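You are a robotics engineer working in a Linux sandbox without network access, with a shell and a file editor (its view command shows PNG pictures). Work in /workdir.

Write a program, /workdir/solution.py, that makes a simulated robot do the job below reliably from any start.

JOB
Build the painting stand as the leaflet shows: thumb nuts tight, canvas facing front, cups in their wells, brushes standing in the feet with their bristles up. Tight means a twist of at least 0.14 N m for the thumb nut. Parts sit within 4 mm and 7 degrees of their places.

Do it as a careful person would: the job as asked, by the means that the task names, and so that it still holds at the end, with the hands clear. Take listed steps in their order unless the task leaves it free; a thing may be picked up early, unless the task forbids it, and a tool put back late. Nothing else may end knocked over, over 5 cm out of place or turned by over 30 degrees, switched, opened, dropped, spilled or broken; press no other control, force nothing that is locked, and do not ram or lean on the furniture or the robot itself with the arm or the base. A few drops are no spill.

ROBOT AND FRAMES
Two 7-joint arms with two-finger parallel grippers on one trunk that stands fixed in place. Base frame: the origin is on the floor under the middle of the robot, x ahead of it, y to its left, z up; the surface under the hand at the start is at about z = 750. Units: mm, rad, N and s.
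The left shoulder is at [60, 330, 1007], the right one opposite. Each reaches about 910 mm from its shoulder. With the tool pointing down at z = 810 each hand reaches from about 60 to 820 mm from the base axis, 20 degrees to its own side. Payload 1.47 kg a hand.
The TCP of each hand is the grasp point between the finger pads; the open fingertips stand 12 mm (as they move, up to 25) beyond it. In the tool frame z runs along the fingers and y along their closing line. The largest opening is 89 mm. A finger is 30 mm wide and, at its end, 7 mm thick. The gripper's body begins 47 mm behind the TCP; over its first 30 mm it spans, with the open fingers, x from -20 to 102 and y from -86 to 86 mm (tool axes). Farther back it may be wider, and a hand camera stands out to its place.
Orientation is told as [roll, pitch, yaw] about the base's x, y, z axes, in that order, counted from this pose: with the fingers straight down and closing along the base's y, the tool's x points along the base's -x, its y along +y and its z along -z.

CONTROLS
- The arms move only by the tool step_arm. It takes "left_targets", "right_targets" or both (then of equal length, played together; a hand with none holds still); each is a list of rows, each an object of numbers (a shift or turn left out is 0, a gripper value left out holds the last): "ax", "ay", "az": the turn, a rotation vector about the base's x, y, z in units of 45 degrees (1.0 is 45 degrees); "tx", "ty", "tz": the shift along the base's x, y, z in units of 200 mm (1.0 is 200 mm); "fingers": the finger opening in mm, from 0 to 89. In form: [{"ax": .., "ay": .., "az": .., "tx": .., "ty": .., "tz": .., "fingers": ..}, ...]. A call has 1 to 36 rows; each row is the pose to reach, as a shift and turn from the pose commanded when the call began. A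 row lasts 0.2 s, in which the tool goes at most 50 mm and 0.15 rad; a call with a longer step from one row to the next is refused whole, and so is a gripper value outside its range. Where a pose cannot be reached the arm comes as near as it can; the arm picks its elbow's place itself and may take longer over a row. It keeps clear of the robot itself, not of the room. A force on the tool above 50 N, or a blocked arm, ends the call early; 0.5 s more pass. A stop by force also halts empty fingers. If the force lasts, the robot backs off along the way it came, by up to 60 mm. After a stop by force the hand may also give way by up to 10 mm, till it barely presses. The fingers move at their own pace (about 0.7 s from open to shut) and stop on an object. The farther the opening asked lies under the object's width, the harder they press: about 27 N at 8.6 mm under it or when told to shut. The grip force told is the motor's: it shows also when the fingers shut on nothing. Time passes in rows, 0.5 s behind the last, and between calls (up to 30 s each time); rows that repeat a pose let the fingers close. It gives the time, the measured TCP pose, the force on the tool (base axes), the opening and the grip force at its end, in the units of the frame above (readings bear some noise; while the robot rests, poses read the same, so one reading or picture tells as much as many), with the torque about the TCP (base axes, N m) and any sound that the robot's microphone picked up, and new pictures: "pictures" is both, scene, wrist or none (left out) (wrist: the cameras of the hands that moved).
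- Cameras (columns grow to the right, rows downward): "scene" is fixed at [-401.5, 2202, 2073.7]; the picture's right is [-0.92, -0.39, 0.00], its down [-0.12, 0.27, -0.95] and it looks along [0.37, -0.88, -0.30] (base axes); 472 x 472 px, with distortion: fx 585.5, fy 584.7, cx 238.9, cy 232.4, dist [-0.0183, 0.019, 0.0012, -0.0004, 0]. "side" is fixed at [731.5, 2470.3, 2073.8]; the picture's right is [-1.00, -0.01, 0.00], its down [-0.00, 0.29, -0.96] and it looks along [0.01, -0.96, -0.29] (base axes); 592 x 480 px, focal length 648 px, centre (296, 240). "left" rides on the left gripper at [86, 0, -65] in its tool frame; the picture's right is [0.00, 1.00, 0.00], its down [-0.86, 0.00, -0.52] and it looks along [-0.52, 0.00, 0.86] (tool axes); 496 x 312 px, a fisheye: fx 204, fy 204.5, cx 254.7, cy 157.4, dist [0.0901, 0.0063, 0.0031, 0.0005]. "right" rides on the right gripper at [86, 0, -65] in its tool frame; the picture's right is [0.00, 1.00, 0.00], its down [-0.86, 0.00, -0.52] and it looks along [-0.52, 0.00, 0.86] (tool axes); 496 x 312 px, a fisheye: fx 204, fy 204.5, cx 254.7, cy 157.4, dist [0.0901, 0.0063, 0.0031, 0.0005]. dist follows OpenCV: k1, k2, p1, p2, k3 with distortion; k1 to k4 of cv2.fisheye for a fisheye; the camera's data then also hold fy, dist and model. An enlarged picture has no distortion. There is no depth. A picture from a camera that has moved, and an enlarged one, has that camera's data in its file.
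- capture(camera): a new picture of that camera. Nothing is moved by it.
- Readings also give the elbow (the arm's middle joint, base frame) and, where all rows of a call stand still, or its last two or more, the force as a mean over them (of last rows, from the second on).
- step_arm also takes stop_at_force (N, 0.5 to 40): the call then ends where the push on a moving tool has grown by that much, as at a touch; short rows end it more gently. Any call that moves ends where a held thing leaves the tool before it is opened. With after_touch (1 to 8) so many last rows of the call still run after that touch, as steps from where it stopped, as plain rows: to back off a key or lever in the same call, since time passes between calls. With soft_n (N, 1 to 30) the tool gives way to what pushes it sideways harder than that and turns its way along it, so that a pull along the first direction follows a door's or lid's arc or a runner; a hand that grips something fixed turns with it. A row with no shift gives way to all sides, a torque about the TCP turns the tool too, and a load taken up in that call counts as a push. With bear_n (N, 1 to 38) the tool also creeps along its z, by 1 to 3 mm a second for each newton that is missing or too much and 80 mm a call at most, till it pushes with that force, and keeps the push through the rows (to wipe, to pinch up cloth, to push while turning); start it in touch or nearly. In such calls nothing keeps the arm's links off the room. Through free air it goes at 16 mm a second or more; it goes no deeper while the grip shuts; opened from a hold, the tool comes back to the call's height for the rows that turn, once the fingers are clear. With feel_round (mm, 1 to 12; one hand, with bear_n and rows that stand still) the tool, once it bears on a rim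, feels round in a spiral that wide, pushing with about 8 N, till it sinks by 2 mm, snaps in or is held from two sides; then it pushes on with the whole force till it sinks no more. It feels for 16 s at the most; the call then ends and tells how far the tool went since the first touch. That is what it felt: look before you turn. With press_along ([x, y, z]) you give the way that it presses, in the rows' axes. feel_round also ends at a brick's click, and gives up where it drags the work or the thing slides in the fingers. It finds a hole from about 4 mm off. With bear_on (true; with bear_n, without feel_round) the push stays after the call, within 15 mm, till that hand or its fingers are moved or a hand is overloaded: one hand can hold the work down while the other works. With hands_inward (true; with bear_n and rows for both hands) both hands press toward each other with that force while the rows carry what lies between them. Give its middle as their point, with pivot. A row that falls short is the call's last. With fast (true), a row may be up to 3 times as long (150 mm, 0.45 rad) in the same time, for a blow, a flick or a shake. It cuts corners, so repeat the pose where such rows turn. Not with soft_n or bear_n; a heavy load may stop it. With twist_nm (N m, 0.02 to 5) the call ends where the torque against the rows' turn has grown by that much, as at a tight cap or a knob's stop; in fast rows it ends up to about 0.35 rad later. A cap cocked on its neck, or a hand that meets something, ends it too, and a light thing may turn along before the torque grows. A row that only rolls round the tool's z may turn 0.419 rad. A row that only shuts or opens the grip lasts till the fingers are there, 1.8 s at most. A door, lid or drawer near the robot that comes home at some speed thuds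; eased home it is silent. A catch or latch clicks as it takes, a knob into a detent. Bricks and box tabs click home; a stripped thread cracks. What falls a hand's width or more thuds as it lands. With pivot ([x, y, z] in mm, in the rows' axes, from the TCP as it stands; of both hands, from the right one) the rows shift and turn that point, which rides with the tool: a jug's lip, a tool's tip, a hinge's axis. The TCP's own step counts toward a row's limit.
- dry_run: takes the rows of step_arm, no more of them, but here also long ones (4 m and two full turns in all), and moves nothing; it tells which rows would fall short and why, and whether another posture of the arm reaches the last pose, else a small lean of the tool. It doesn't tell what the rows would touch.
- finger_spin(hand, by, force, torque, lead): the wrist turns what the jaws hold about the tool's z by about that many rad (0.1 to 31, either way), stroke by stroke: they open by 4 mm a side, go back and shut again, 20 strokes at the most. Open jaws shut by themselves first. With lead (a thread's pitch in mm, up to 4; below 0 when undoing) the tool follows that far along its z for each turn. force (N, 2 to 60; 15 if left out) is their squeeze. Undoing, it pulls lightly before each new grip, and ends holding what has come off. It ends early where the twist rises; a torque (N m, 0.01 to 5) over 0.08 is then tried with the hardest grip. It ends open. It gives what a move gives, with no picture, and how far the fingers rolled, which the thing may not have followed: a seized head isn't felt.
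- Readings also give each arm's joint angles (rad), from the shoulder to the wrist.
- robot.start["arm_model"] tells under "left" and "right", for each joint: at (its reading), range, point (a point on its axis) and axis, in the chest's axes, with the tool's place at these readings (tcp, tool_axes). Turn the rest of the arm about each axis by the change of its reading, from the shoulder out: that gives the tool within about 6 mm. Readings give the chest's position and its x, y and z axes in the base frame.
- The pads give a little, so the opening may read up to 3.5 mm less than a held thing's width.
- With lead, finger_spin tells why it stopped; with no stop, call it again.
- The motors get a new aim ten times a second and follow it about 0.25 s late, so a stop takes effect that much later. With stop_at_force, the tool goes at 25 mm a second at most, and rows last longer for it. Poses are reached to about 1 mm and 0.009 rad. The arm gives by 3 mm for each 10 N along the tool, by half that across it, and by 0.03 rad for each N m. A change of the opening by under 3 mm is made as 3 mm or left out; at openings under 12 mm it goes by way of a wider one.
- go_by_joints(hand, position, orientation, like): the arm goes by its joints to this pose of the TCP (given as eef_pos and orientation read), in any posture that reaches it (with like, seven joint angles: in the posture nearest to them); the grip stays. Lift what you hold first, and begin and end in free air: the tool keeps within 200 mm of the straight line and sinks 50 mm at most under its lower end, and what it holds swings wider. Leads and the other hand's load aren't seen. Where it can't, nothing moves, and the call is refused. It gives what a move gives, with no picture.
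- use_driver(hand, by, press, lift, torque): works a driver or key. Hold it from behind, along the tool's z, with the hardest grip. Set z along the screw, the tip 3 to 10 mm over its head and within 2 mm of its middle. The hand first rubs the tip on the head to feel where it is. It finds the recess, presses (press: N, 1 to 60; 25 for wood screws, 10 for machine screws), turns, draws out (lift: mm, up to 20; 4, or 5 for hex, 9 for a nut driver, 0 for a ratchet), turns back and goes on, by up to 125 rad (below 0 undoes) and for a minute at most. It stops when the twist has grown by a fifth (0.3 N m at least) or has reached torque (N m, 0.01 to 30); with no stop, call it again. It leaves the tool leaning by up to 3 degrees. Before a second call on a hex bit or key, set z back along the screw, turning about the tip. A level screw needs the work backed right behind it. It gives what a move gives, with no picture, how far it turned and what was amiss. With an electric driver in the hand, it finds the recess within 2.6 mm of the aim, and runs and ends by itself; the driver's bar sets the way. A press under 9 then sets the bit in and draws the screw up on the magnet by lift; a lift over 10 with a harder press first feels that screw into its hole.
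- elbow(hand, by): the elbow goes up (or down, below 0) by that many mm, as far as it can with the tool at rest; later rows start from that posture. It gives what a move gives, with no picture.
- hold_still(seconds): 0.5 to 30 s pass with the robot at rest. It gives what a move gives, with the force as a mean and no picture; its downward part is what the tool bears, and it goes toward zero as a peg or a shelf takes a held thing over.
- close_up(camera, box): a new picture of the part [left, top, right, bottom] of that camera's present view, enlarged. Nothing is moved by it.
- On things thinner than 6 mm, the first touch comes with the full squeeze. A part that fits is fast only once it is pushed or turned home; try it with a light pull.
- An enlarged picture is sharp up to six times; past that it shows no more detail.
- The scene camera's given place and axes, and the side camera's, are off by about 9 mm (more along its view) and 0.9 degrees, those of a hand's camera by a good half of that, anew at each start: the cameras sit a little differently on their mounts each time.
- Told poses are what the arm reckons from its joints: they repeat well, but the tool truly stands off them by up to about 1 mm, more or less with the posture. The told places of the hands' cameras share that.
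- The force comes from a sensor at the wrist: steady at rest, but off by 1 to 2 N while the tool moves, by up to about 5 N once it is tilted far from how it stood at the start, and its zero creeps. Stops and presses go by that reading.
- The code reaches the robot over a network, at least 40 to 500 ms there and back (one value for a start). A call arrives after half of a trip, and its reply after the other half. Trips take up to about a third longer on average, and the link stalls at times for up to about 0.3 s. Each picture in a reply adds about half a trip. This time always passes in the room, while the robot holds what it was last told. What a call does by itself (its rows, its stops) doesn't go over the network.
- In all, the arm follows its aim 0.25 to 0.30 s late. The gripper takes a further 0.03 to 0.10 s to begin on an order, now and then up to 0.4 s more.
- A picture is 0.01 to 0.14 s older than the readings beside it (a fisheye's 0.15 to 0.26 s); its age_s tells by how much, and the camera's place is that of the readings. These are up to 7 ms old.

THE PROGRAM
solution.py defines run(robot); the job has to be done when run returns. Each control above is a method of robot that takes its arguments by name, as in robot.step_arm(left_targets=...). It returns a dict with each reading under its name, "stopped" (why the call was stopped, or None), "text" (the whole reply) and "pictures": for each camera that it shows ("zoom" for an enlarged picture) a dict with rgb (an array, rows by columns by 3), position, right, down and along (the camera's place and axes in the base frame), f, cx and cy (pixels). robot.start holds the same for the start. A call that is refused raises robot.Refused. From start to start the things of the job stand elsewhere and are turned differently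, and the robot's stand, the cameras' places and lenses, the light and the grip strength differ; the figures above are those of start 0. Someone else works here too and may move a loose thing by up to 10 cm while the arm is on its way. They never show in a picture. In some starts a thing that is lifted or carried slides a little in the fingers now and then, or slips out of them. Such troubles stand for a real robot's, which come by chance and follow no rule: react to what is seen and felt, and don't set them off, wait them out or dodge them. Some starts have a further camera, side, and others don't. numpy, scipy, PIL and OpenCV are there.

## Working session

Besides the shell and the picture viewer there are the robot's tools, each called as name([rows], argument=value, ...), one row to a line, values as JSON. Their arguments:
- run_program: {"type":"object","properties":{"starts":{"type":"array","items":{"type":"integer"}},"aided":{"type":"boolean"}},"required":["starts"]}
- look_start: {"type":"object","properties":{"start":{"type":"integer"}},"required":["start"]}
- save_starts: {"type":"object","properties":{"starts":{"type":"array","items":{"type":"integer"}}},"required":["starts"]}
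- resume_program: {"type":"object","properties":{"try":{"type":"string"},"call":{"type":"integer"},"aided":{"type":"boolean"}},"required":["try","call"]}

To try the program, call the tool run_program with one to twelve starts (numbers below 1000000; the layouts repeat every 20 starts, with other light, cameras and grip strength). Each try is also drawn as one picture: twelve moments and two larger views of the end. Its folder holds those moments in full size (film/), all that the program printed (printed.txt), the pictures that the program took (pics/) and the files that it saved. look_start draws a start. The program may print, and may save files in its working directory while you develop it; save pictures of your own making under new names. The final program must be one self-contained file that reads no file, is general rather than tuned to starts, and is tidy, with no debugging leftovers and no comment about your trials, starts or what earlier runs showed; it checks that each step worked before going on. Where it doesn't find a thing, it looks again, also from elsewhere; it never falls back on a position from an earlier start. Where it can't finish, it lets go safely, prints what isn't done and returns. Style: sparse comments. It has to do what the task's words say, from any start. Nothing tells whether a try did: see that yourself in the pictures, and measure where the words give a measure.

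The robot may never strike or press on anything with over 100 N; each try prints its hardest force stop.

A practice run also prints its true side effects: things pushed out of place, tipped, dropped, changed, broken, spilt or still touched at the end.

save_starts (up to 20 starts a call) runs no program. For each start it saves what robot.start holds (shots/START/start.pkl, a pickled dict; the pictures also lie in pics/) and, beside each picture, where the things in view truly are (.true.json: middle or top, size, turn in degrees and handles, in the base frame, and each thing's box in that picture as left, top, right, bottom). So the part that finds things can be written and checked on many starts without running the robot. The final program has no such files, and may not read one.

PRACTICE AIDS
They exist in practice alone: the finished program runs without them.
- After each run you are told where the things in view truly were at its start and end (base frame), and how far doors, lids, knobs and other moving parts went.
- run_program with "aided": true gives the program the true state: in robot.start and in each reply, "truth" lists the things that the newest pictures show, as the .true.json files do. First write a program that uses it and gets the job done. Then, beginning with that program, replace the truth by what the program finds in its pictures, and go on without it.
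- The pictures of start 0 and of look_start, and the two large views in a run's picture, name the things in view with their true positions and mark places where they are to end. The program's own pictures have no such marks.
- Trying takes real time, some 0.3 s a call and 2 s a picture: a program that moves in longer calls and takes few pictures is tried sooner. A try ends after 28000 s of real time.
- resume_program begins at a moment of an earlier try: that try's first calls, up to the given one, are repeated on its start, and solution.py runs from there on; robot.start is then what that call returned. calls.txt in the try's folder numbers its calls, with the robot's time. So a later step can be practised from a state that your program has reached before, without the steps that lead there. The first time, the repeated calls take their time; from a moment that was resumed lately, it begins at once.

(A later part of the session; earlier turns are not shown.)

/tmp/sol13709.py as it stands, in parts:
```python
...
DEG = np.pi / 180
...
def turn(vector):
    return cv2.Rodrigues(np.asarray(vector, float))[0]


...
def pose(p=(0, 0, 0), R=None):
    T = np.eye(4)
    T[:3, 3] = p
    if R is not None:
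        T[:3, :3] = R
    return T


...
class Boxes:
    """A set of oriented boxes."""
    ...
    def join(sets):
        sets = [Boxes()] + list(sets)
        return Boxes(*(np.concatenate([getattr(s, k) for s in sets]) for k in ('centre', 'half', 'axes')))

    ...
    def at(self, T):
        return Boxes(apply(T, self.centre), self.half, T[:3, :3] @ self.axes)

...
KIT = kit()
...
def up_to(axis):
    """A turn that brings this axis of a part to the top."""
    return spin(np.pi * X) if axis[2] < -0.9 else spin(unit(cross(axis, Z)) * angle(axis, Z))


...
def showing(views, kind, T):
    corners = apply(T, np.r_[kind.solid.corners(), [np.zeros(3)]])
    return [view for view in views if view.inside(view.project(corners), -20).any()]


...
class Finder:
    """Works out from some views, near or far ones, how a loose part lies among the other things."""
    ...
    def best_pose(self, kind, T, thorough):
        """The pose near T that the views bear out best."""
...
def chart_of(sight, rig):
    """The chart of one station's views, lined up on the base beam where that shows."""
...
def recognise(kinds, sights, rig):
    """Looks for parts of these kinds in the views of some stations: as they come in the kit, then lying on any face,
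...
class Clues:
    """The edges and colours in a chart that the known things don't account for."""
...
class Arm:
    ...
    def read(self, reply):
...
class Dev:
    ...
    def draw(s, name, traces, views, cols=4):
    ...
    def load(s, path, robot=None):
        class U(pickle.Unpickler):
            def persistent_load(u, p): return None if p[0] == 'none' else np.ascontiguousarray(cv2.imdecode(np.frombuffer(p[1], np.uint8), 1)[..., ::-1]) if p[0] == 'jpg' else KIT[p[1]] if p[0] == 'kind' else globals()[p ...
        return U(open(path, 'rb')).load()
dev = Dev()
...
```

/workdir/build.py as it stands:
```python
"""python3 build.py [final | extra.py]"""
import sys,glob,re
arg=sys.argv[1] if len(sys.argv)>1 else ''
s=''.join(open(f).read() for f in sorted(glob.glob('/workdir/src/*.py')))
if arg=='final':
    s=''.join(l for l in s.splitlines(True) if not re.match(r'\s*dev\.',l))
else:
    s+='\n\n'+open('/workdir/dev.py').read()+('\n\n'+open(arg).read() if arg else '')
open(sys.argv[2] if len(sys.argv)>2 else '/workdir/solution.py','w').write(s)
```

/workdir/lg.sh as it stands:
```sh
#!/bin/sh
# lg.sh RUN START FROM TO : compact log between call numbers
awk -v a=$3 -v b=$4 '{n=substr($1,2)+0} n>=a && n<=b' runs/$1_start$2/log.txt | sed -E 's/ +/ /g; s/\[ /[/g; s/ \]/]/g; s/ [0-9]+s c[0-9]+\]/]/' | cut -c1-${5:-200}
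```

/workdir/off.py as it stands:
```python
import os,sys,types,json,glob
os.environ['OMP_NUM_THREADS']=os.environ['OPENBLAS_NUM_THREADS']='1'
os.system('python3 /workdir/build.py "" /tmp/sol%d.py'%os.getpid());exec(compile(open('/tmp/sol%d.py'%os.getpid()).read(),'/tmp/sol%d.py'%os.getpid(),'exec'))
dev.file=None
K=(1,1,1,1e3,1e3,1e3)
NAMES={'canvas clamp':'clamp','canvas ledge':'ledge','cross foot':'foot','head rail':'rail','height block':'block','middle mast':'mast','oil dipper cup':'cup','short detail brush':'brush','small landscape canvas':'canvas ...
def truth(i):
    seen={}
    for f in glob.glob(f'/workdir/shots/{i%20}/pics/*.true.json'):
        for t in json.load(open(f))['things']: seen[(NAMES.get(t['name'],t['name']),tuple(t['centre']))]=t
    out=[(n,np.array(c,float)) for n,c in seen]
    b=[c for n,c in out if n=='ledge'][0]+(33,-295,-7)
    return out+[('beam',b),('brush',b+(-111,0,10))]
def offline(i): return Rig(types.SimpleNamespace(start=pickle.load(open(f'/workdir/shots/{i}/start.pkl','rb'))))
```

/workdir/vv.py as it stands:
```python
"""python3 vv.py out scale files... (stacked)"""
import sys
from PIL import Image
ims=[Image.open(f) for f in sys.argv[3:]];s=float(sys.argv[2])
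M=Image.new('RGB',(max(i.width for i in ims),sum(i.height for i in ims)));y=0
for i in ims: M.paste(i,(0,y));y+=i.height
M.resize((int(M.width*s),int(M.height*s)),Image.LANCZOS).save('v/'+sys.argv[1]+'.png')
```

```bash
cd /workdir && ./lg.sh 026 5 215 610 190 | grep -v "^\[[0-9]*\] \(lifted\|watched\)"; cat src/70_act.py
```

```text
[216] after right foot [-0.27 -0.41 -0.08 -31.03 1.92 2.2] [0.95] [0.94] [-0.25 -100.47 12.93]
[216] ===== left post
[216] plan post left direct cost 2.88 tip [0. -2. -50.] w 12.00 pick z [-0. 0.5 -0.87] put z [0. -0.87 -0.5] x [0. -0.5 0.87] up [-0. 1. -0.] [0. -0. 1.]
[223] take post [1.26 -1.35 0.06 -0.25 -0.01 -1.09] 0.96
[226] down None [-0.84 0.1 -0.28 0.65 1.73 -0.96] [0.4 -0.3 -0.5]
[227] gripped 12.10 [0.3 -0.3 0.2] [-0.02 0.01 0.05]
[233] DROP post L 294.71 at [521. -14. 925.] w 2.50
[233] TROUBLE left post dropped on purpose
[244] inspect post [-2.86 2.27 -3.52 35.48 -338.93 -66.09] -0.17 inf False [0.33 0.05 0.94]
[251] inspect post [-9.73 0.23 -1.07 19.34 21.7 -33.81] -0.17 inf False [-0.02 0.02 1.]
[251] search post [520.97 -13.63 761.69]
[312] found post [655.79 -155.58 753.] [0.35 -0.94 -0.01] 0.67 0.01 False False
[320] inspect post [-8.98 -0.02 -3.4 0. 0. 0.] -1.27 inf False [0.35 -0.94 -0.01]
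[320] found post [378.89 -680.93 762.68] [1. -0. -0.] 0.47 0.03 True False
[327] inspect post [-1.14 -2.67 -4.51 -11.13 15.92 8.99] -0.02 inf False [1. -0.01 0.02]
[338] found post [657.31 -26.38 747.1] [-0.95 -0.31 -0.] 0.77 0.04 False False
[346] inspect post [0.27 -2.31 4.83 6.34 -214.92 2.04] 0.62 0.05 False [-0.86 -0.51 0.]
[352] inspect post [-1.05 -2.03 3.08 0.4 353.63 -2.24] 0.56 0.08 False [-1. 0.03 -0.]
[352] ===== left post
[352] plan post left direct cost 2.90 tip [-0. -2. -50.] w 12.00 pick z [-0. 0.5 -0.87] put z [0. -0.87 -0.5] x [0. -0.5 0.87] up [0. 1. -0.] [0. -0. 1.]
[359] take post [1.41 -0.85 0.09 -0.26 -0. -1.98] 0.97
[362] down None [-0.02 0.23 -0.31 1.67 -3.46 1.51] [0.2 -0.1 -0.1]
[363] gripped 12.10 [0.1 -0.4 -0.2] [0.05 0.04 0.03]
[369] measure [0.79, 0.79] post [0.3 -0.7 0. 3.7 0. -0.1] 0.79 beam [1.4 -1.2 0. 0.1 0.3 0.4] 0.77 foot [1.4 -1.6 0. 0.5 0.4 1.7] 0.42 
[379] measure [0.85, 0.86] post [-0.3 -0.5 -0.4 6.4 1.4 1.4] 0.85 beam [-0.4 -0. 0.1 -0.8 -0.5 -1.3] 0.60 foot [-0.2 0.1 0.1 0.4 0. 0.2] 0.86 [1.1 -1.5 0.2 0.8 2.1 -0.8]
[379] off [-0.05 -0.16 -6.95] [-9.63 2.11 -1.27]
[382] descent True left 37.94 home 0.00 [0.1 0.3 -0.1] [0.09 -0.03 0.03]
[383] feel [0.6 0.5 -0.2] [0.7 -0.5 3.5]
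[384] feel [-0.2 0.7 -0.1] [-0.1 0.9 3.]
[385] feel [0.7 0. -0.2] [-0.5 1.3 2.9]
[386] feel [1.2 0.2 -0.3] [0.4 -0.8 2.4]
[387] feel [1.2 0.5 -0.2] [0.5 -0.8 2.3]
[388] feel [0.8 0.6 -0.1] [1.3 -0.6 2.3]
[390] wiggled 37.94 [1. -0.3 2.3]
[392] descent True left 37.96 home 0.00 [0.5 0.3 0.8] [0.04 -0.01 -0.02]
[398] measure [0.77, 0.77] post [-0. -0.2 -0.7 0.7 0.5 0.4] 0.77 beam [-0. -0.2 0.1 0.5 -0.8 0.7] 0.59 foot [-0.2 -0.3 0.2 0.3 -0.6 0.2] 0.84 [1.1 -1.6 0.3 0.9 1.9 0.4]
[398] off [-0.6 -0.54 1.01] [-9.31 -0.39 -6.5]
[404] measure [0.87, 0.88] post [0.2 0.3 0.4 1.4 -0.7 0.3] 0.87 beam [0.2 0.2 -0.5 -0.3 -0.5 -0.4] 0.59 foot [0.2 0.4 -0.5 -0.3 -0.5 -1.3] 0.86 [1. -1.5 -0.2 1.8 1.3 -1.7]
[404] off [0.56 0.25 -1.06] [-10.66 0.27 -7.19]
[410] measure [0.89] post [0.3 -0.2 0.2 0.9 -0.2 0.7] 0.89 beam [0.1 -0.1 0.3 -0.5 0.6 0.3] 0.59 foot [0.2 -0.1 0.2 -0.2 0.8 0.1] 0.86 [1. -1.6 -0. 1.3 1.8 -2.9]
[410] off [0.55 -0.06 0.03] [-2.58 -0.47 2.15]
[413] descent True left 37.63 home 0.00 [0.4 0.3 -0.4] [0.04 -0.03 0.02]
[414] feel [0.4 0.7 -0.3] [0.5 -0.1 3.6]
[415] feel [0. 0.8 -0.3] [0.4 1.5 3.2]
[416] feel [0.8 -0.3 0.] [0. 0.7 1.2]
[417] feel [1.7 0.2 -0.1] [-0.3 -0.9 2.5]
[418] feel [0.7 2.1 -0.1] [0.9 -0.3 2.5]
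[419] feel [-0.1 1.9 -0.2] [1.5 0.7 2.1]
[420] feel [-0.6 1.7 -0.1] [0.8 1.3 3.2]
[421] feel [0. 0. 0.2] [0.1 2. 3.3]
[422] feel [-0.1 0.1 0.1] [0.1 0.5 2.9]
[424] wiggled 37.91 [0.6 -0.1 0.7]
[426] descent True left 37.37 home 0.00 [0.4 0.7 0.7] [0.1 -0.01 -0.02]
[432] measure [0.89] post [0.1 -0.3 0.2 3.5 2. 0.8] 0.89 beam [-0.3 -0. -0.2 -0.2 0.1 -0.2] 0.59 foot [-0.3 -0.1 -0.2 -0. -0.2 -0.3] 0.83 [0.9 -1.6 -0.2 1. 1.9 -1.9]
[432] off [0.68 0.28 -0.39] [-4.08 -4.88 -0.54]
[438] measure [0.88, 0.87] post [-0.1 0. -0. -0.3 0.5 0.8] 0.88 beam [0.2 0. -0. 0.7 -0.6 0.9] 0.60 foot [0.3 -0. 0. 0.3 -0.3 1.2] 0.84 [1.1 -1.5 -0.2 1.8 1.2 -1.1]
[438] off [-0.22 0.39 -0.3] [-3.76 -5.4 -0.4]
[440] descent True left 37.77 home 0.00 [0.8 0.4 0.1] [0.07 -0.01 -0.04]
[441] feel [0.5 0. -0.1] [0.7 -0.7 2.9]
[442] feel [0.3 0. -0.1] [0.6 1. 3.5]
[443] feel [0.4 -0.3 -0.1] [0. 1.4 2.5]
[444] feel [1. -0.2 -0.1] [0.2 -0.5 2.3]
[445] feel [0.2 0.9 -0.1] [0.5 -0.5 2.7]
[446] feel [-0.6 1.5 0.1] [1.4 0.2 2.6]
[447] feel [-0.8 1. 0.2] [0.7 1.3 3.2]
[448] feel [-0.7 -0.9 0.] [0.4 1.7 2.9]
[449] feel [0.2 -2.3 0.] [-0.2 0.4 0.8]
[450] feel [1.7 -1.3 0.1] [0.1 -0.5 2.7]
[451] feel [2.4 0.9 -0.1] [0.1 -0.8 2.4]
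[452] feel [1.4 1.9 0.1] [0.7 -0.7 2.5]
[453] feel [0.2 2.8 0.1] [1. -0.6 2.7]
[454] feel [0.5 1.5 0.] [0.1 1.7 3.4]
[456] wiggled 37.73 [0.3 0.8 0.8]
[458] descent True left 37.63 home 0.00 [0.3 0.4 -0.3] [0.08 -0.02 0.]
[464] measure [0.89] post [-0.3 -0.2 0. 4.8 0.7 1.4] 0.89 beam [-0.3 -0.1 -0.2 -0.6 0.2 -1.4] 0.61 foot [-0.3 -0. -0.2 -0.9 -0.3 -0.5] 0.86 [1. -1.9 -0.2 0.9 1.2 -1.4]
[464] off [-0.98 -0.6 -0.16] [-5.56 -1.15 -4.95]
[470] measure [0.88] post [0.4 -0.3 0.2 0.8 -0.4 0.9] 0.88 beam [0. 0. 0.3 0.1 -0.1 0.1] 0.59 foot [0.4 0.1 0.4 1. 1. 1.] 0.85 [0.9 -1.5 -0.1 1.8 1.8 -1.8]
[470] off [0.04 0.24 -0.04] [-6.32 -0.79 -5.74]
[472] descent True left 37.97 home 0.00 [0.3 0.7 0.9] [0.17 -0.02 0.]
[473] feel [-0.3 0.2 -0.1] [1.4 0.1 2.6]
[474] feel [-0.3 0. -0.1] [0.6 1.3 2.3]
[475] feel [0.5 -0.8 -0.1] [0. 1.2 2.9]
[476] feel [0.7 -0.5 0.] [0.4 -0.3 2.3]
[477] feel [0.1 0.5 -0.1] [1. -0.7 2.9]
[478] feel [-0.6 1.3 -0.1] [1.3 0.7 3.1]
[479] feel [-1.1 1.1 0.] [0.9 1.6 3.8]
[480] feel [-1.3 -1.1 0.] [-0.4 1.6 3.9]
[481] feel [0.7 -2.2 -0.1] [-0.2 0.8 3.2]
[482] feel [1.4 -1.4 -0.3] [-0.1 0.3 2.9]
[483] feel [1.3 -0.5 -0.2] [0.3 -0.6 2.7]
[484] feel [0.7 1.5 -0.1] [0.8 -0.7 2.7]
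[485] feel [-0.1 2.5 -0.1] [0.9 0. 2.9]
[486] feel [-1.7 2.3 -0.2] [1.7 0.2 2.6]
[487] feel [-2.1 2. -0.2] [0.9 1.7 3.4]
[488] feel [-2.2 -0.9 -0.1] [0.1 1.5 2.9]
[489] feel [-1.4 -3.2 -0.2] [0. 0.1 0.4]
[490] feel [0.1 -3.3 -0.1] [-0.9 1.1 4.3]
[491] feel [0.7 -3.4 0.] [-0.2 0. 2.8]
[492] feel [-0.5 -0.4 -0.2] [0.7 -1.1 2.2]
[494] wiggled 37.85 [0.1 0.1 2.7]
[496] descent True left 37.83 home 0.00 [0.1 0.4 1.3] [0.08 -0.01 0.]
[502] measure [0.89] post [0.1 0.4 0.2 1. 0.7 0.8] 0.89 beam [0.1 0.1 -0.1 0.5 -0.1 -0.2] 0.58 foot [-0.2 0.1 -0.1 -0.2 -1.1 -1.2] 0.88 [1.1 -1.5 -0. 1.1 1.1 -1.6]
[502] off [0.53 0.25 -0.33] [-9.29 -5.41 -4.69]
[508] measure [0.88] post [-0. -0. 0.2 1. 0. 0.3] 0.88 beam [0. 0. 0.2 0.2 -0.5 0.1] 0.59 foot [0.4 -0.1 0.3 0.9 0. 2.1] 0.86 [1.2 -1.4 0.1 1.6 0.9 -0.7]
[508] off [0.55 0.24 -0.33] [-9.3 -5.44 -6.9]
[514] measure [0.89] post [-0.1 -0.2 -0.2 0.3 -0.3 0.9] 0.89 beam [-0.2 -0.1 -0.1 -0. 0.8 0.6] 0.59 foot [-0.7 -0. -0.1 -0.9 -0.4 -1.] 0.84 [1.4 -1.6 0.2 0.7 0.8 1.1]
[514] off [0.04 0.85 0.59] [0.4 2.1 2.74]
[515] TROUBLE left post the left post does not go in
[523] measure [0.96] post [-0.2 0. 0.7 -2.8 -0. -2.3] 0.96 
[531] set down [0.04 -0.34 -5.99 -0. 0. -3.86] 0.96
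[531] ===== left post
[531] plan post right direct cost 3.99 tip [-0. 0. -40.] w 12.00 pick z [0. 0.26 -0.97] put z [-0. 0.97 -0.26] x [-0. 0.26 0.97] up [0. -1. 0.] [0. -0. 1.]
[538] take post [-0.94 -0.07 0.01 -0.03 0. 1.45] 0.98
[541] down None [-0.25 -0.02 -0.07 -3.76 4.84 2.2] [0.6 0.8 0.]
[542] gripped 12.10 [0.7 1. 0.1] [-0.14 0.12 0.03]
[548] measure [0.57, 0.57, 0.79] post [-0.2 -1.3 -6.8 24.4 -3.3 -0.5] 0.79 beam [0.5 0.1 -0.4 0.6 -0.7 0.4] 0.54 foot [0.4 -0. -0.3 1.8 -1.5 1.2] 0.96 
[558] measure [0.59, 0.61, 0.64] post [0.1 0. -3. 3.6 -1.4 -0.2] 0.61 beam [-0.3 -0.4 0.5 0.3 2.6 -0.2] 0.43 foot [0. -0.3 0.1 -1.7 1. 0.6] 0.65 [-1.4 1.3 -0.5 -1. -3.3 1.9]
[558] off [-0.03 -0.54 2.05] [-1.28 -2.65 -0.76]
[564] measure [0.56, 0.53, 0.59] post [-0.3 0.4 -2.1 5.4 0.2 -0.9] 0.56 beam [-0.5 0.4 -0.2 1.2 -0.4 -0.7] 0.43 foot [-0.2 0.4 0. 0.3 -0.7 -0.4] 0.82 [-1.6 1.7 -0.3 -0.4 -3.1 2.6]
[564] off [-0.33 -1.1 1.65] [-6.69 -2.86 -0.61]
[570] measure [0.51, 0.53, 0.65] post [0.1 1. 7.2 -28.2 -1.3 0.5] 0.65 beam [0.4 -0.2 -0.1 -0.4 -0.4 0.7] 0.43 foot [0. -0.2 -0.1 -0.2 0.3 0.2] 0.88 [-1.5 1.8 -0.3 -1. -3.3 2.7]
[570] off [0.31 1.97 -7.54] [21.51 -1.52 -0.37]
[576] measure [0.59, 0.67, 0.7] post [-0.1 -1.3 3.2 -1.2 4.6 -0.4] 0.67 beam [0.2 0.2 -0.4 0.7 0. 0.3] 0.43 foot [0.1 0. -0.4 -0.5 3. 1.2] 0.89 [-1.3 1.8 -0.4 0.6 1.2 2.6]
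[576] off [-0.34 1.49 -6.83] [-4.24 -0.99 -1.28]
[582] measure [0.72, 0.7, 0.75] post [0.2 -0.8 1. -5.2 4.2 0.6] 0.72 beam [-0. -0.1 0.5 -0.3 1. -1.1] 0.41 foot [-0. -0. 0.5 -0.1 0.8 0.6] 0.89 [-1.1 1.8 0.1 1.2 3.4 2.3]
[582] off [-1. 0.63 -6.95] [-6.08 -1.74 -3.45]
[586] descent False left -3.34 home 0.00 [0.3 0.8 0.3] [0.18 0.14 0.21]
[594] after left post [2.14 5.65 -3.63 -3.57 0.53 15.11] [0.11, 0.08, 0.13] [0.41, 0.94] [1.26 66.7 113.46]
[605] after left post [0.78 -1.23 0.48 -16.62 -14.2 -1.7] [0.16, 0.17, 0.16] [0.82, 0.92] [1.26 66.7 113.46]
[605] TROUBLE left post the left post does not sit in its place
[605] ===== left post


# ---------------------------------------------------------------- handling

SWAY, HANDY = (1.5, 0.005), (450, 0)
LEAN, GIVE = 3.0, 0.18


class Lost(Trouble):
    """A part is not where it was thought to be."""

    def __init__(self, part, how):
        super().__init__(f'the {part.kind.name} {how}')
        self.part = part


def check_grip(plan):
    arm = plan.arm
    if arm.width < plan.shut + 2:
        arm.load = None
        raise Lost(plan.part, 'is not between the fingers')


def take(plan):
    """Looks at the part once more from just before it, grips it and lifts it."""
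    arm, part, rig = plan.arm, plan.part, plan.arm.rig
    if plan.giver:
        take(plan.giver)
        travel(arm.other, plan.giver.put)
        check_grip(plan.giver)
        part.inspected = measure(arm.other, part.place[None], False, 5)
        plan.start = part.T
    else:
        park(arm.other)
    travel(arm, plan.pick)
    open_up(arm)
    other_hand = hand_boxes(arm.other.width).at(arm.other.T)
    touch = apply(plan.start @ plan.grasp, tip_of(plan.width) * Z)
    views = arm.close_ups(np.r_[part.boxes.corners(), around(touch, 30)], around(touch, 22))
    sigma = (3, 3, 0.2, 0.001, 0.001, 0.03) if part.flat else (3, 3, 2, 0.03, 0.03, 0.03)
    body = Body(part.kind, plan.start, sigma, shaded=True)
    body.traces = fit([body], views, rig.blind(part) + other_hand + part.kind.props_at(plan.start), 5)
    dev.draw('take', body.traces, views)
    dev.keep('take', (plan, views))
    dev.log('take', part.kind.name, twist_between(plan.start, body.T) * dev.K, body.score)
    if body.score < (0.35 if part.inspected else 0.6):
        part.sure = False
        raise Lost(part, 'is not where it was') if part.inspected or body.score < 0.3 else Trouble(f'the {part.kind.name} lies askew')
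    part.T = plan.start = body.T
    at = part.T @ plan.grasp
    if hand_boxes(plan.width, plan.gape).at(at).gap(Room(arm, [part]).things + other_hand) < -0.7:
        raise Trouble(f'there is no room to grip the {part.kind.name} there')
    arm.rows([pose(plan.pick_way) @ at] * 2, fingers=plan.width + plan.gape)
    arm.move(pose(0.4 * plan.pick_way) @ at, 12)
    arm.move(at, stop_at_force=7)
    dev.log('down', 'stopped' if 'stopped in' in dev.text else None, twist_between(at, arm.T) * dev.K, arm.force)
    part.sure = part.inspected = False
    if norm(arm.T[:3, 3] - at[:3, 3]) > 2.5:
        arm.move(pose(plan.pick_way) @ at)
        raise Trouble(f'the fingers met something on their way to the {part.kind.name}')
    arm.grip(plan.shut)
    dev.log('gripped', arm.width, arm.force, arm.torque)
    if not plan.shut + 2 < arm.width < plan.width + 2.5:
        arm.grip(max(arm.width, plan.width) + plan.gape)
        arm.move(pose(plan.pick_way) @ at)
        raise Trouble(f'the fingers did not close on the {part.kind.name} as they should')
    arm.load, arm.hold = part, inv(arm.T) @ part.T
    arm.hold[1, 3] = inv(plan.grasp)[1, 3]
    part.flat = False
    if plan.giver:
        let_go(plan.giver)
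        park(arm.other)
    else:
        arm.move(raised(arm.aim, part.lift), 15)
    dev.log('lifted', arm.width, arm.force, arm.torque)
    check_grip(plan)


def watch(arm, hosts, spots, postures):
    """Brings the other hand's camera to where it shows the spots best; tells whether it could."""
    rig, other = arm.rig, arm.other
    spot = spots.mean(0)
    eyes = spot + sphere_of_eyes((15, 30, 48), np.array([160, 230]) + 0.3 * norm(spots - spot).max())
    room = Room(other, postures=postures)
    eyes = eyes[room.boxes.distance(eyes).min(1) > 35]
    hand = hand_boxes(arm.width).at(arm.T)
    cost = norm(eyes - spot) / 150 + 0.001 * norm(eyes - other.chain.point[0])
    for group in ([arm.load], hosts):
        seen = sum(in_sight(p, spots, 30, eyes, rig.blind(p) + hand) for p in group)
        cost -= 1.5 * np.log((seen + 1) / (seen.max() + 1))
    own = unit(spot - apply(arm.T, CAMERA[:3, 3]))
    ways = unit(spot - eyes)
    cost += 2 * (ways @ own) ** 2 + 1.5 * (unit(ways[:, :2]) @ own[:2]) ** 2
    return visit(other, vantages(other, spot, eyes, cost, room, spots))


def both_views(arm, groups, watched):
    views = arm.close_ups(*groups)
    if arm.station:
        arm.station.firm = True
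    if watched:
        views += arm.other.close_ups(*groups)
        if arm.other.station:
            arm.other.station.firm = False
            arm.other.station.blind = blind_boxes(arm.other.width).at(arm.other.T) + hand_boxes(arm.width).at(arm.T)
    return views


def fit_with(rig, spots, shape, T, sigma, axes, views, blind, reach, firmly):
    """Fits a part together with the built parts near the spots, each of which is tied to those that it sits on.
    If firmly, the part stays at T till the rest has settled. Gives its body, and theirs by part."""
    parts = [p for p in rig.parts if p.built and p.boxes.distance(spots).min() < 70]
    for part in parts:
        parts += [host for host in part.hosts if host not in parts]
    stand = {p: Body(p.kind, p.T, p.kind.play, shaded=True) for p in parts}
    for part, body in stand.items():
        body.ties = [(stand[host], inv(host.home) @ part.home) for host in part.hosts] or [(None, part.home)]
    blind = rig.blind(*blind, *parts)
    if firmly:
        fit([Body(shape, T, 0.004 * np.array(sigma), axes, True), *stand.values()], views, blind, reach, SWAY)
    body = Body(shape, T, sigma, axes, True)
    body.traces = fit([body, *stand.values()], views, blind, 1.3 if firmly else reach, SWAY)
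    body.worth += 0.02 * firmly * body.count
    return body, stand


def shift_stand(rig, stand):
    """Takes these built parts to be where they were seen, and the others to sit as they should."""
    for part in sorted((p for p in rig.parts if p.built), key=lambda p: bool(p.hosts)):
        move = rig.beam.T @ inv(rig.beam.home) if part.hosts else np.eye(4)
        part.T = stand[part].T if part in stand else move @ part.home


def measure(arm, spots, watched, reach):
    """Finds how the held part sits in the fingers and where the stand is near the spots; tells whether it saw the part."""
    rig, part = arm.rig, arm.load
    groups = [around(spot, 22) for spot in spots] + [np.r_[part.boxes.corners(), around(spots.mean(0), 60)]]
    views = both_views(arm, groups, watched)
    dev.keep('measure', (arm, spots, views, reach))
    shape = part.kind.scaled((arm.width / 16, 1, 1)) if part.kind.name == 'canvas' else part.kind
    play = (1, 0.2, 1, 0.002, 0.02, 0.002), arm.T[:3, :3]
    fits = [fit_with(rig, spots, shape, part.T, *play, views, [part], reach, True)]
    if fits[0][0].score < 0.88:
        fits.append(fit_with(rig, spots, shape, part.T, *play, views, [part], max(reach, 4), False))
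    plain = max((held for held, _ in fits), key=lambda b: b.worth)
    if plain.score < 0.72:
        pads = arm.T @ pose((tip_of(arm.width) - 10) * Z)
        slides = ([pose((x, 0, z)) for x in (0, -7, 7) for z in (0, -7, 7)] + [spin(t * X) for t in (-0.1, 0.1)]
                  + [spin(t * Y) for t in (-0.4, -0.2, -0.08, 0.08, 0.2, 0.4)])
        poses = [pads @ slide @ inv(pads) @ part.T for slide in slides] + [raised(part.T, -far) for far in (14, 20)]
        rivals = [Body(shape, T, *play, True) for T in poses]
        for rival in rivals:
            fit([rival], views, rig.blind(part), 6)
        best = max(rivals, key=lambda b: (b.count > 0.6 * plain.count, b.worth))
        rival, stand = fit_with(rig, spots, shape, best.T, *play, views, [part], 3, False)
        rival.worth -= 0.04 * rival.count + 8
        if rival.count > 0.6 * plain.count and rival.score > 0.5:
            fits.append((rival, stand))
    held, stand = max(fits, key=lambda f: f[0].worth)
    dev.draw('measure', held.traces, views, len(groups))
    dev.log('measure', [round(float(f[0].score), 2) for f in fits], *[f'{p.kind.name} {(twist_between(p.T, b.T) * dev.K).round(1)} {b.score:.2f}' for p, b in [(part, held), *stand.items()]], (views[-1].station.sway * dev.K).round(1) if watched else '')
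    shift_stand(rig, stand)
    if held.score > 0.4:
        part.T, arm.hold = held.T, inv(arm.T) @ held.T
    return held.score > 0.4


def sink(arm, depth, marks, force):
    """Lowers the tool by the depth or till it meets something, slowly near the marks where it may."""
    steps = [0.0]
    while steps[-1] < depth:
        free = min((mark - 3.5 - steps[-1] for mark in marks if mark + 3.5 > steps[-1]), default=0)
        steps.append(min(steps[-1] + np.clip(free, 0.8, 10), depth))
    arm.rest()
    return arm.rows([raised(arm.aim, -step) for step in steps[1:]], stop_at_force=force)


def feel(arm, radius, twist, zero):
    """Leans lightly on the held part and leads it round a slow spiral, twisting it a little, till it sinks.
    zero is the force that is read in free air."""
    start, centre, top, t, path = arm.aim, arm.load.place.copy(), arm.T[2, 3], 0.0, []
    while (r := 0.5 + 0.14 * t) < radius:
        move = pose(centre + (r * np.cos(t), r * np.sin(t), 0), turn(twist * np.sin(0.8 * len(path)) * Z))
        path.append(move @ pose(-centre) @ start)
        t += 0.42 / r
    for piece in [path[k:k + 4] for k in range(0, len(path), 4)] + [between(path[-1], start, 0.5)]:
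        arm.rows([raised(T, arm.aim[2, 3] - T[2, 3]) for T in piece], bear_n=max(LEAN + zero[2], 1), press_along=[0, 0, -1])
        dev.log('   feel', arm.T[:3, 3] - start[:3, 3], arm.force - zero)
        if arm.T[2, 3] < top - 2.5:
            break
    arm.rest()
    arm.move(pose(GIVE * (arm.force - zero)) @ arm.aim)


def let_go(plan):
    arm = plan.arm
    if arm.width < plan.width + GAPE - 3:
        arm.grip(plan.width + GAPE)
    arm.load = None
    arm.move(pose(plan.put_way) @ arm.aim, 12)
    open_up(arm)


def free_spots(rig, part, T):
    """Poses like T at which the part would rest on a clear piece of the board, the handiest first."""
    others = Boxes.join([rig.props] + [p.boxes for p in rig.parts if p is not part])
    flat = laid_flat(part.kind, T, rig.middle[2])
    poses = np.array([pose(np.r_[rig.middle[:2] + (x, y) - flat[:2, 3], 0]) @ flat
                      for x in range(-100, 101, 20) for y in range(-380, 381, 20)])
    corners = placed(part.kind.solid, poses).corners().reshape(len(poses), -1, 3)[..., :2] - rig.middle[:2]
    gaps = gaps_at(part.kind.solid, poses, others, 60).min(1)
    cost = norm(poses[:, :2, 3] - HANDY) / 6 - gaps
    cost[(gaps < 14) | (np.abs(corners) > (118, 405)).any((1, 2))] = np.inf
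    while np.isfinite(cost).any():
        best = poses[cost.argmin()]
        apart = norm(poses[:, :2, 3] - best[:2, 3])
        cost += np.where(apart < 50, np.inf, np.maximum(300 - apart, 0) / 4)
        yield best


def set_down(plan):
    """Puts the held part on the board at the plan's goal."""
    arm, part, rig = plan.arm, plan.part, plan.arm.rig
    travel(arm, plan.put)
    check_grip(plan)
    measure(arm, part.place[None], False, 5)
    arm.move(raised(plan.goal, 6) @ inv(arm.hold))
    sink(arm, 9, [6], 3)
    let_go(plan)
    views = arm.close_ups(np.r_[part.boxes.corners(), around(part.place, 30)])
    body = settled(part.kind, laid_flat(part.kind, part.T, rig.middle[2]), views, rig.blind(part), 5, None, FLAT)
    dev.draw('set_down', body.traces, views)
    dev.log('set down', twist_between(plan.goal, body.T) * dev.K, body.score)
    part.T, part.flat, part.sure = body.T, True, body.score > 0.6


def put_aside(plan):
    """Takes the held part away from the stand and lays it on the board."""
    arm, part, rig = plan.arm, plan.part, plan.arm.rig
    check_grip(plan)
    if plan.stroke and norm(part.place[:2] - plan.goal[:2, 3]) < 30:
        arm.move(raised(arm.aim, max(plan.goal[2, 3] + plan.stroke + HOVER - part.place[2], 0)), 8)
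    park(arm.other)
    room, like = Room(arm, [part], []), plan.goal if plan.giver else plan.start
    for drop, yaw in itertools.product((0, 6, 14), (0, 90, -90, 180)):
        for goal in itertools.islice(free_spots(rig, part, spin(yaw * DEG * Z) @ like), 8):
            aside = Plan(arm, part, plan.start, inv(arm.hold), plan.width, raised(goal, drop), 0.0)
            if aside.can_put(room, arm.q):
                return set_down(aside)
    raise Trouble(f'there is no place to put the {part.kind.name} down')


def unload(plan):
    """Lowers the held part right where it is till it touches, and lets go."""
    arm = plan.arm
    sink(arm, 400, [500], 4)
    plan.put_way, plan.part.sure = 45 * unit(Z - arm.T[:3, 2]), False
    let_go(plan)
```

```bash
cd /workdir && python3 vv.py a 0.6 runs/026_start5/d0251_inspect.jpg runs/026_start5/d0352_inspect.jpg runs/026_start5/d0379_measure.jpg runs/026_start5/d0582_measure.jpg runs/026_start5/d0605_after.jpg
```

```text
(no output)
```

View /workdir/v/a.png

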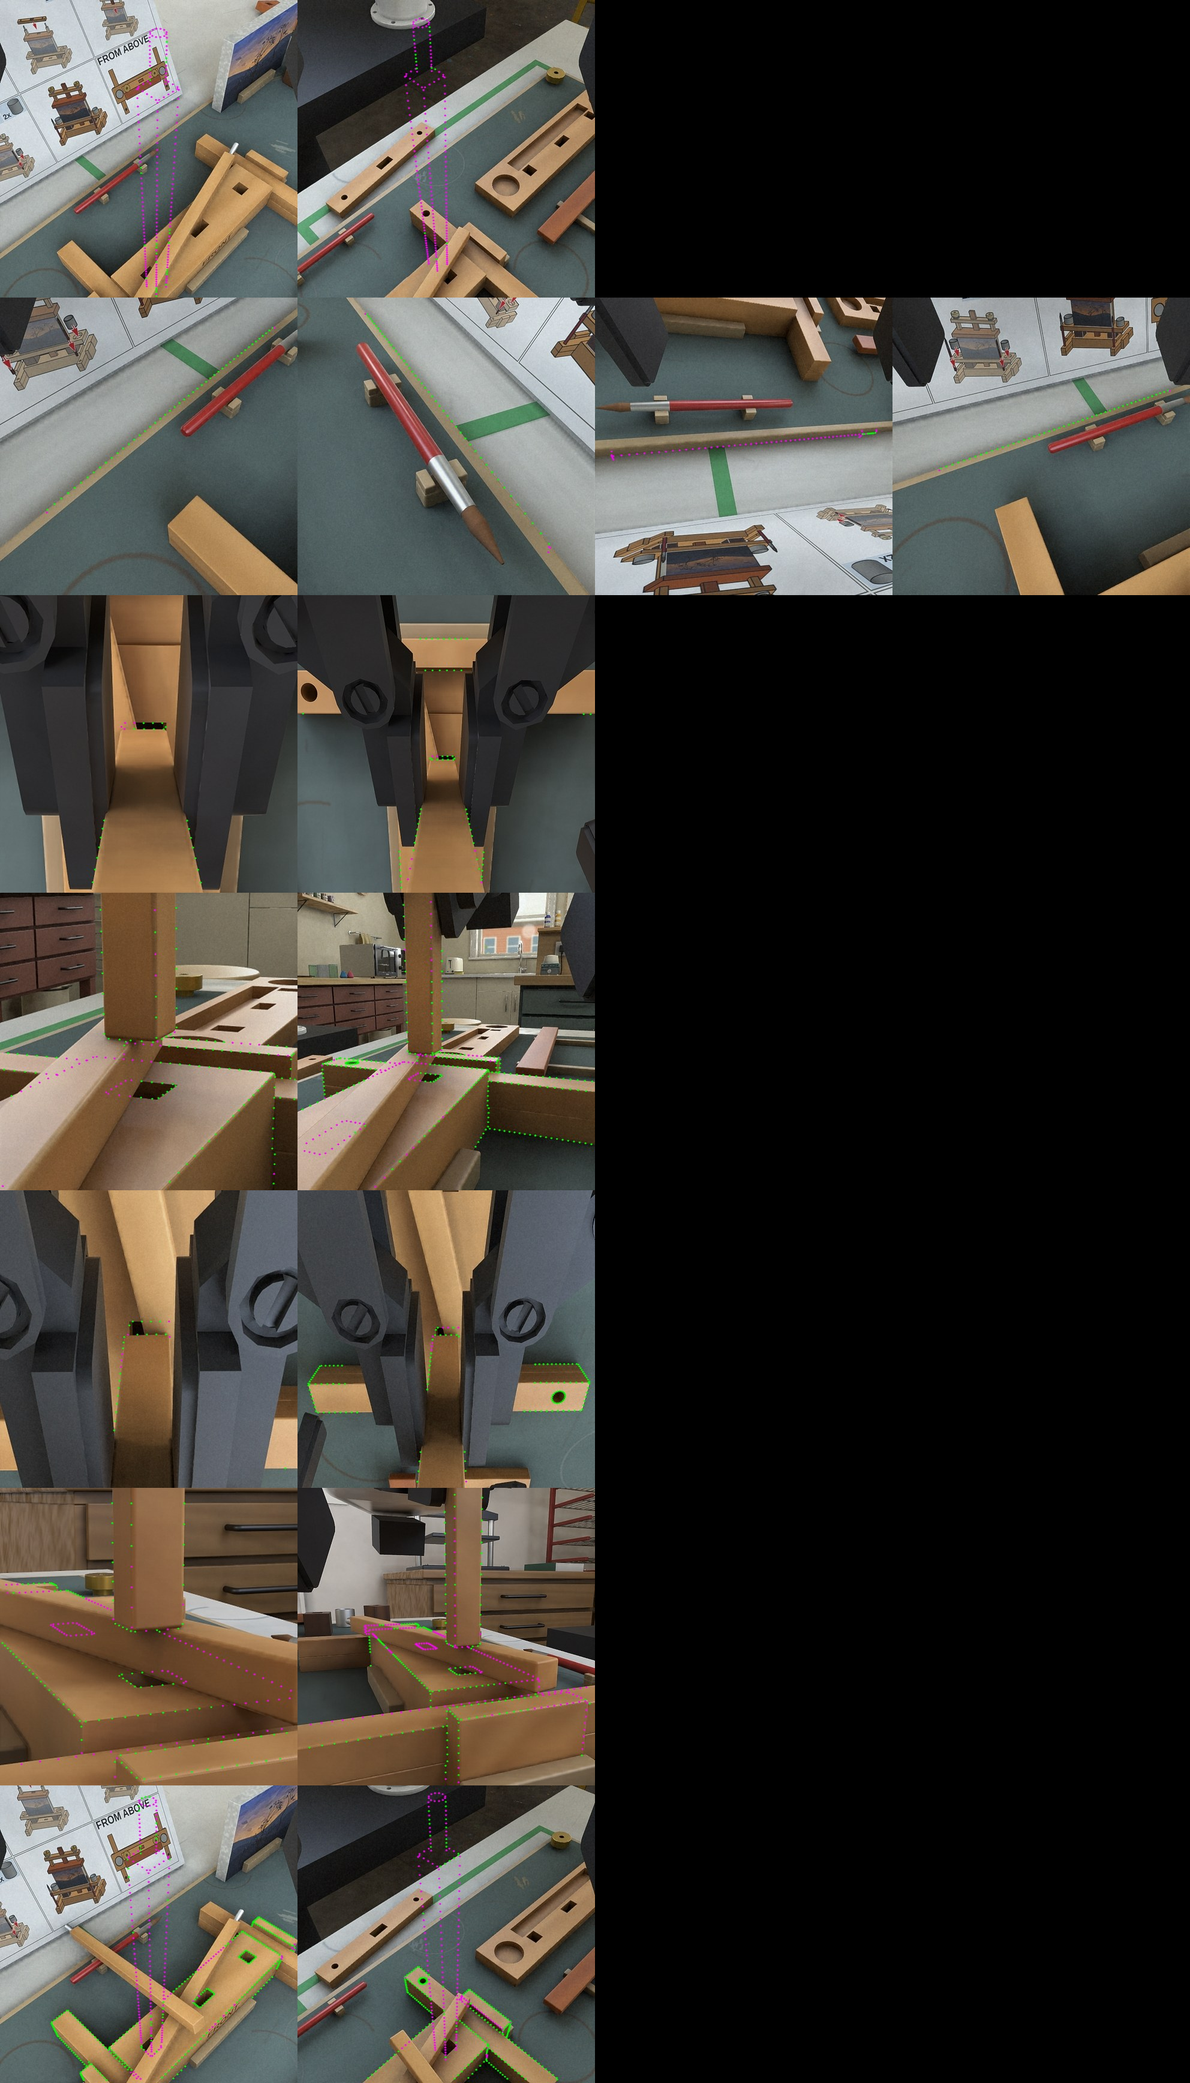

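```bash
cd /workdir && ls runs/026_start5/*survey* | head -8; cat t_rec.py; cat > t_k.py <<'E'
exec(open('/workdir/off.py').read())
dev.verbose=1
rig,sights=dev.load(sys.argv[1])
t=time.time()
for b in recognise([KIT[sys.argv[2]]],sights,rig): print(b.T[:3,3],b.T[2,:3],round(b.score,2),round(b.count))
print(time.time()-t)
if len(sys.argv)>3:
    v=[float(a) for a in sys.argv[3].split(',')]
    kind=KIT[sys.argv[2]]
    T=pose(v[:3],turn(v[3]*DEG*Z))@up_to(kind.rests[0])
    views=sum(sights,[])
    others=Boxes.join(p.kind.opaque.at(p.T) for p in rig.parts)
    b=Finder(rig,views,others,False).best_pose(kind,T,True)
    print('true',b.T[:3,3],b.T[:3,2],b.score,b.count); dev.draw('x',b.traces,showing(views,kind,b.T))
E
python3 t_k.py $(ls runs/026_start5/*survey* | sed -n 2p) post
```

```text
runs/026_start5/k0099_survey.pkl
runs/026_start5/k0273_survey.pkl
runs/026_start5/k0312_survey.pkl
runs/026_start5/k0338_survey.pkl
runs/026_start5/k0640_survey.pkl
runs/026_start5/k0741_survey.pkl
runs/026_start5/k0780_survey.pkl
runs/026_start5/k0890_survey.pkl
exec(open('/workdir/off.py').read())
import time
dev.verbose=int(os.environ.get('V',0))
def pick(bodies,kinds,rig):
    kinds=list(kinds);out=[]
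    for b in bodies:
        if b.shape in kinds and b.score>LIKELY and not overlap(b.shape,b.T,[(p.kind,p.T) for p in rig.parts]+[(o.shape,o.T) for o in out]): kinds.remove(b.shape);out.append(b)
    return out
for i in map(int,sys.argv[1:]):
    f=[f for f in sorted(glob.glob(f'runs/0[12][0-9]_start*/k0[01]*_survey.pkl')) if int(f.split('start')[1].split('/')[0])%20==i and int(f.split('/k')[1][:4])<110]
    f=min([x for x in f if os.path.dirname(x)==os.path.dirname(f[-1])])
    rig,sights=dev.load(f);t=time.process_time()
    if len(rig.parts)>1: print('not first',f);continue
    rig.beam.T=pose(rig.beam.place,turn(turn_of(rig.beam.T)[2]*Z));rig.furnish()
    found=pick(recognise(STOCK,sights,rig),STOCK,rig)
    tr=truth(i);out=[]
    for b in found:
        n=b.shape.name;ds=[b.T[:3,3]-c for m,c in tr if m==n];d=min(ds,key=norm) if ds else np.zeros(3)
        if norm(d)>3.5 or b.score<.75 or not is_sure(b) or not b.flat or n=='nut' and b.T[2,2]<.9: out.append('%s%s %.2f/%.2f%s'%(n,'' if norm(d)<3.5 else '!!'+str(d.round().astype(int).tolist()),b.score,min(b.lead/b.count,9),'' if b.flat and n!='nut' else ' up'+str(b.T[2,:3].round(1).tolist())))
    print(i,f[5:8],'%.0fs'%(time.process_time()-t),len(found),'MISS',[k.name for k in set(STOCK) if STOCK.count(k)>[b.shape for b in found].count(k)],' | '.join(out),flush=True)
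[0 0s c1] registered [-0.55  0.73 -0.02  1.31  3.2   0.7 ] 0.81 383.34
[0 0s c1] registered [-0.07  0.03  0.06 -0.85  0.7   0.88] 0.80 398.84
[0 0s c3]    try post 0 [654. -10. 773.] [651. -11. 779.] [ 0.96 -0.3  -0.01] 0.03 457.06 inf
[0 0s c3]    try post 0 [654. -26. 773.] [651. -28. 781.] [ 0.94 -0.34 -0.01] 0.02 465.50 inf
[0 0s c5]    try post 1 [654. -10. 773.] [653. -11. 770.] [ 1.    0.05 -0.01] 0.10 443.39 inf
[0 0s c6]    try post 1 [654. -26. 773.] [650. -16. 779.] [ 1.   -0.   -0.02] 0.06 448.49 inf
[0 0s c9] hunt post [ 612. -395.  876.] 0.49 [ 614. -370.  870.] 0.49 [ 614. -353.  872.] 0.48 [ 606. -335.  893.] 0.47 [ 612. -329.  875.] 0.45 [ 616. -359.  864.] 0.43
[0 0s c9] stripes
[0 0s c9]    try post 2 [ 612. -395.  876.] [ 612. -396.  876.] [ 0.31 -0.89  0.33] -0.07 60.31 inf
[0 0s c10]    try post 2 [ 614. -370.  870.] [ 620. -371.  870.] [ 0.21  0.94 -0.26] -0.07 74.22 inf
[0 0s c10]    try post 2 [ 614. -353.  872.] [ 617. -349.  872.] [ 0.96 -0.28 -0.09] -0.05 91.00 inf
[0 0s c10]    try post 2 [ 606. -335.  893.] [ 605. -341.  893.] [-0.99 -0.15  0.06] -0.42 118.12 inf
[0 0s c10]    try post 2 [ 612. -329.  875.] [ 610. -329.  874.] [-0.39  0.82 -0.41] -0.31 166.65 inf
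[0 0s c10]    try post 2 [ 616. -359.  864.] [ 615. -356.  865.] [ 0.81 -0.37  0.46] -0.27 96.42 inf
[653.35 -10.69 770.  ] [ 1.    0.05 -0.01] 0.1 443
[650.25 -15.81 778.94] [ 1.   -0.   -0.02] 0.06 448
[651.42 -11.   779.17] [ 0.96 -0.3  -0.01] 0.03 457
[650.82 -27.79 780.64] [ 0.94 -0.34 -0.01] 0.02 465
[ 617.25 -349.26  871.55] [ 0.96 -0.28 -0.09] -0.05 91
[ 612.37 -395.9   875.82] [ 0.31 -0.89  0.33] -0.07 60
[ 620.   -370.71  870.03] [ 0.21  0.94 -0.26] -0.07 74
[ 604.61 -341.37  893.38] [-0.99 -0.15  0.06] -0.42 118
[ 609.57 -329.24  873.8 ] [-0.39  0.82 -0.41] -0.31 167
9.74359941482544
```

```bash
cd /workdir && cat > t_k2.py <<'E'
exec(open('/workdir/off.py').read())
rig,sights=dev.load(sys.argv[1]); kind=KIT[sys.argv[2]]
charts=[chart_of(s,rig) for s in sights if s]
others=Boxes.join(p.kind.opaque.at(p.T) for p in rig.parts)
known=rig.hiding+rig.props+others
rows=[]
for c in charts[:3]:
    cl=Clues(c,kind,known,rig.middle)
    e=np.abs(cl.layers[0.5][0]).reshape(c.shown.shape); p=cl.layers[0.5][1].reshape(c.shown.shape)
    g=lambda a:np.dstack([np.clip(a*255,0,255)]*3)
    rows.append(np.concatenate([c.rgb,g(e),g(p+.3)],1)[::-1,::-1])
Image.fromarray(np.concatenate(rows).astype(np.uint8)).resize((690*2,290*2*len(rows))).save('v/a.png')
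E
python3 t_k2.py runs/026_start5/k0273_survey.pkl post
```

```text
(no output)
```

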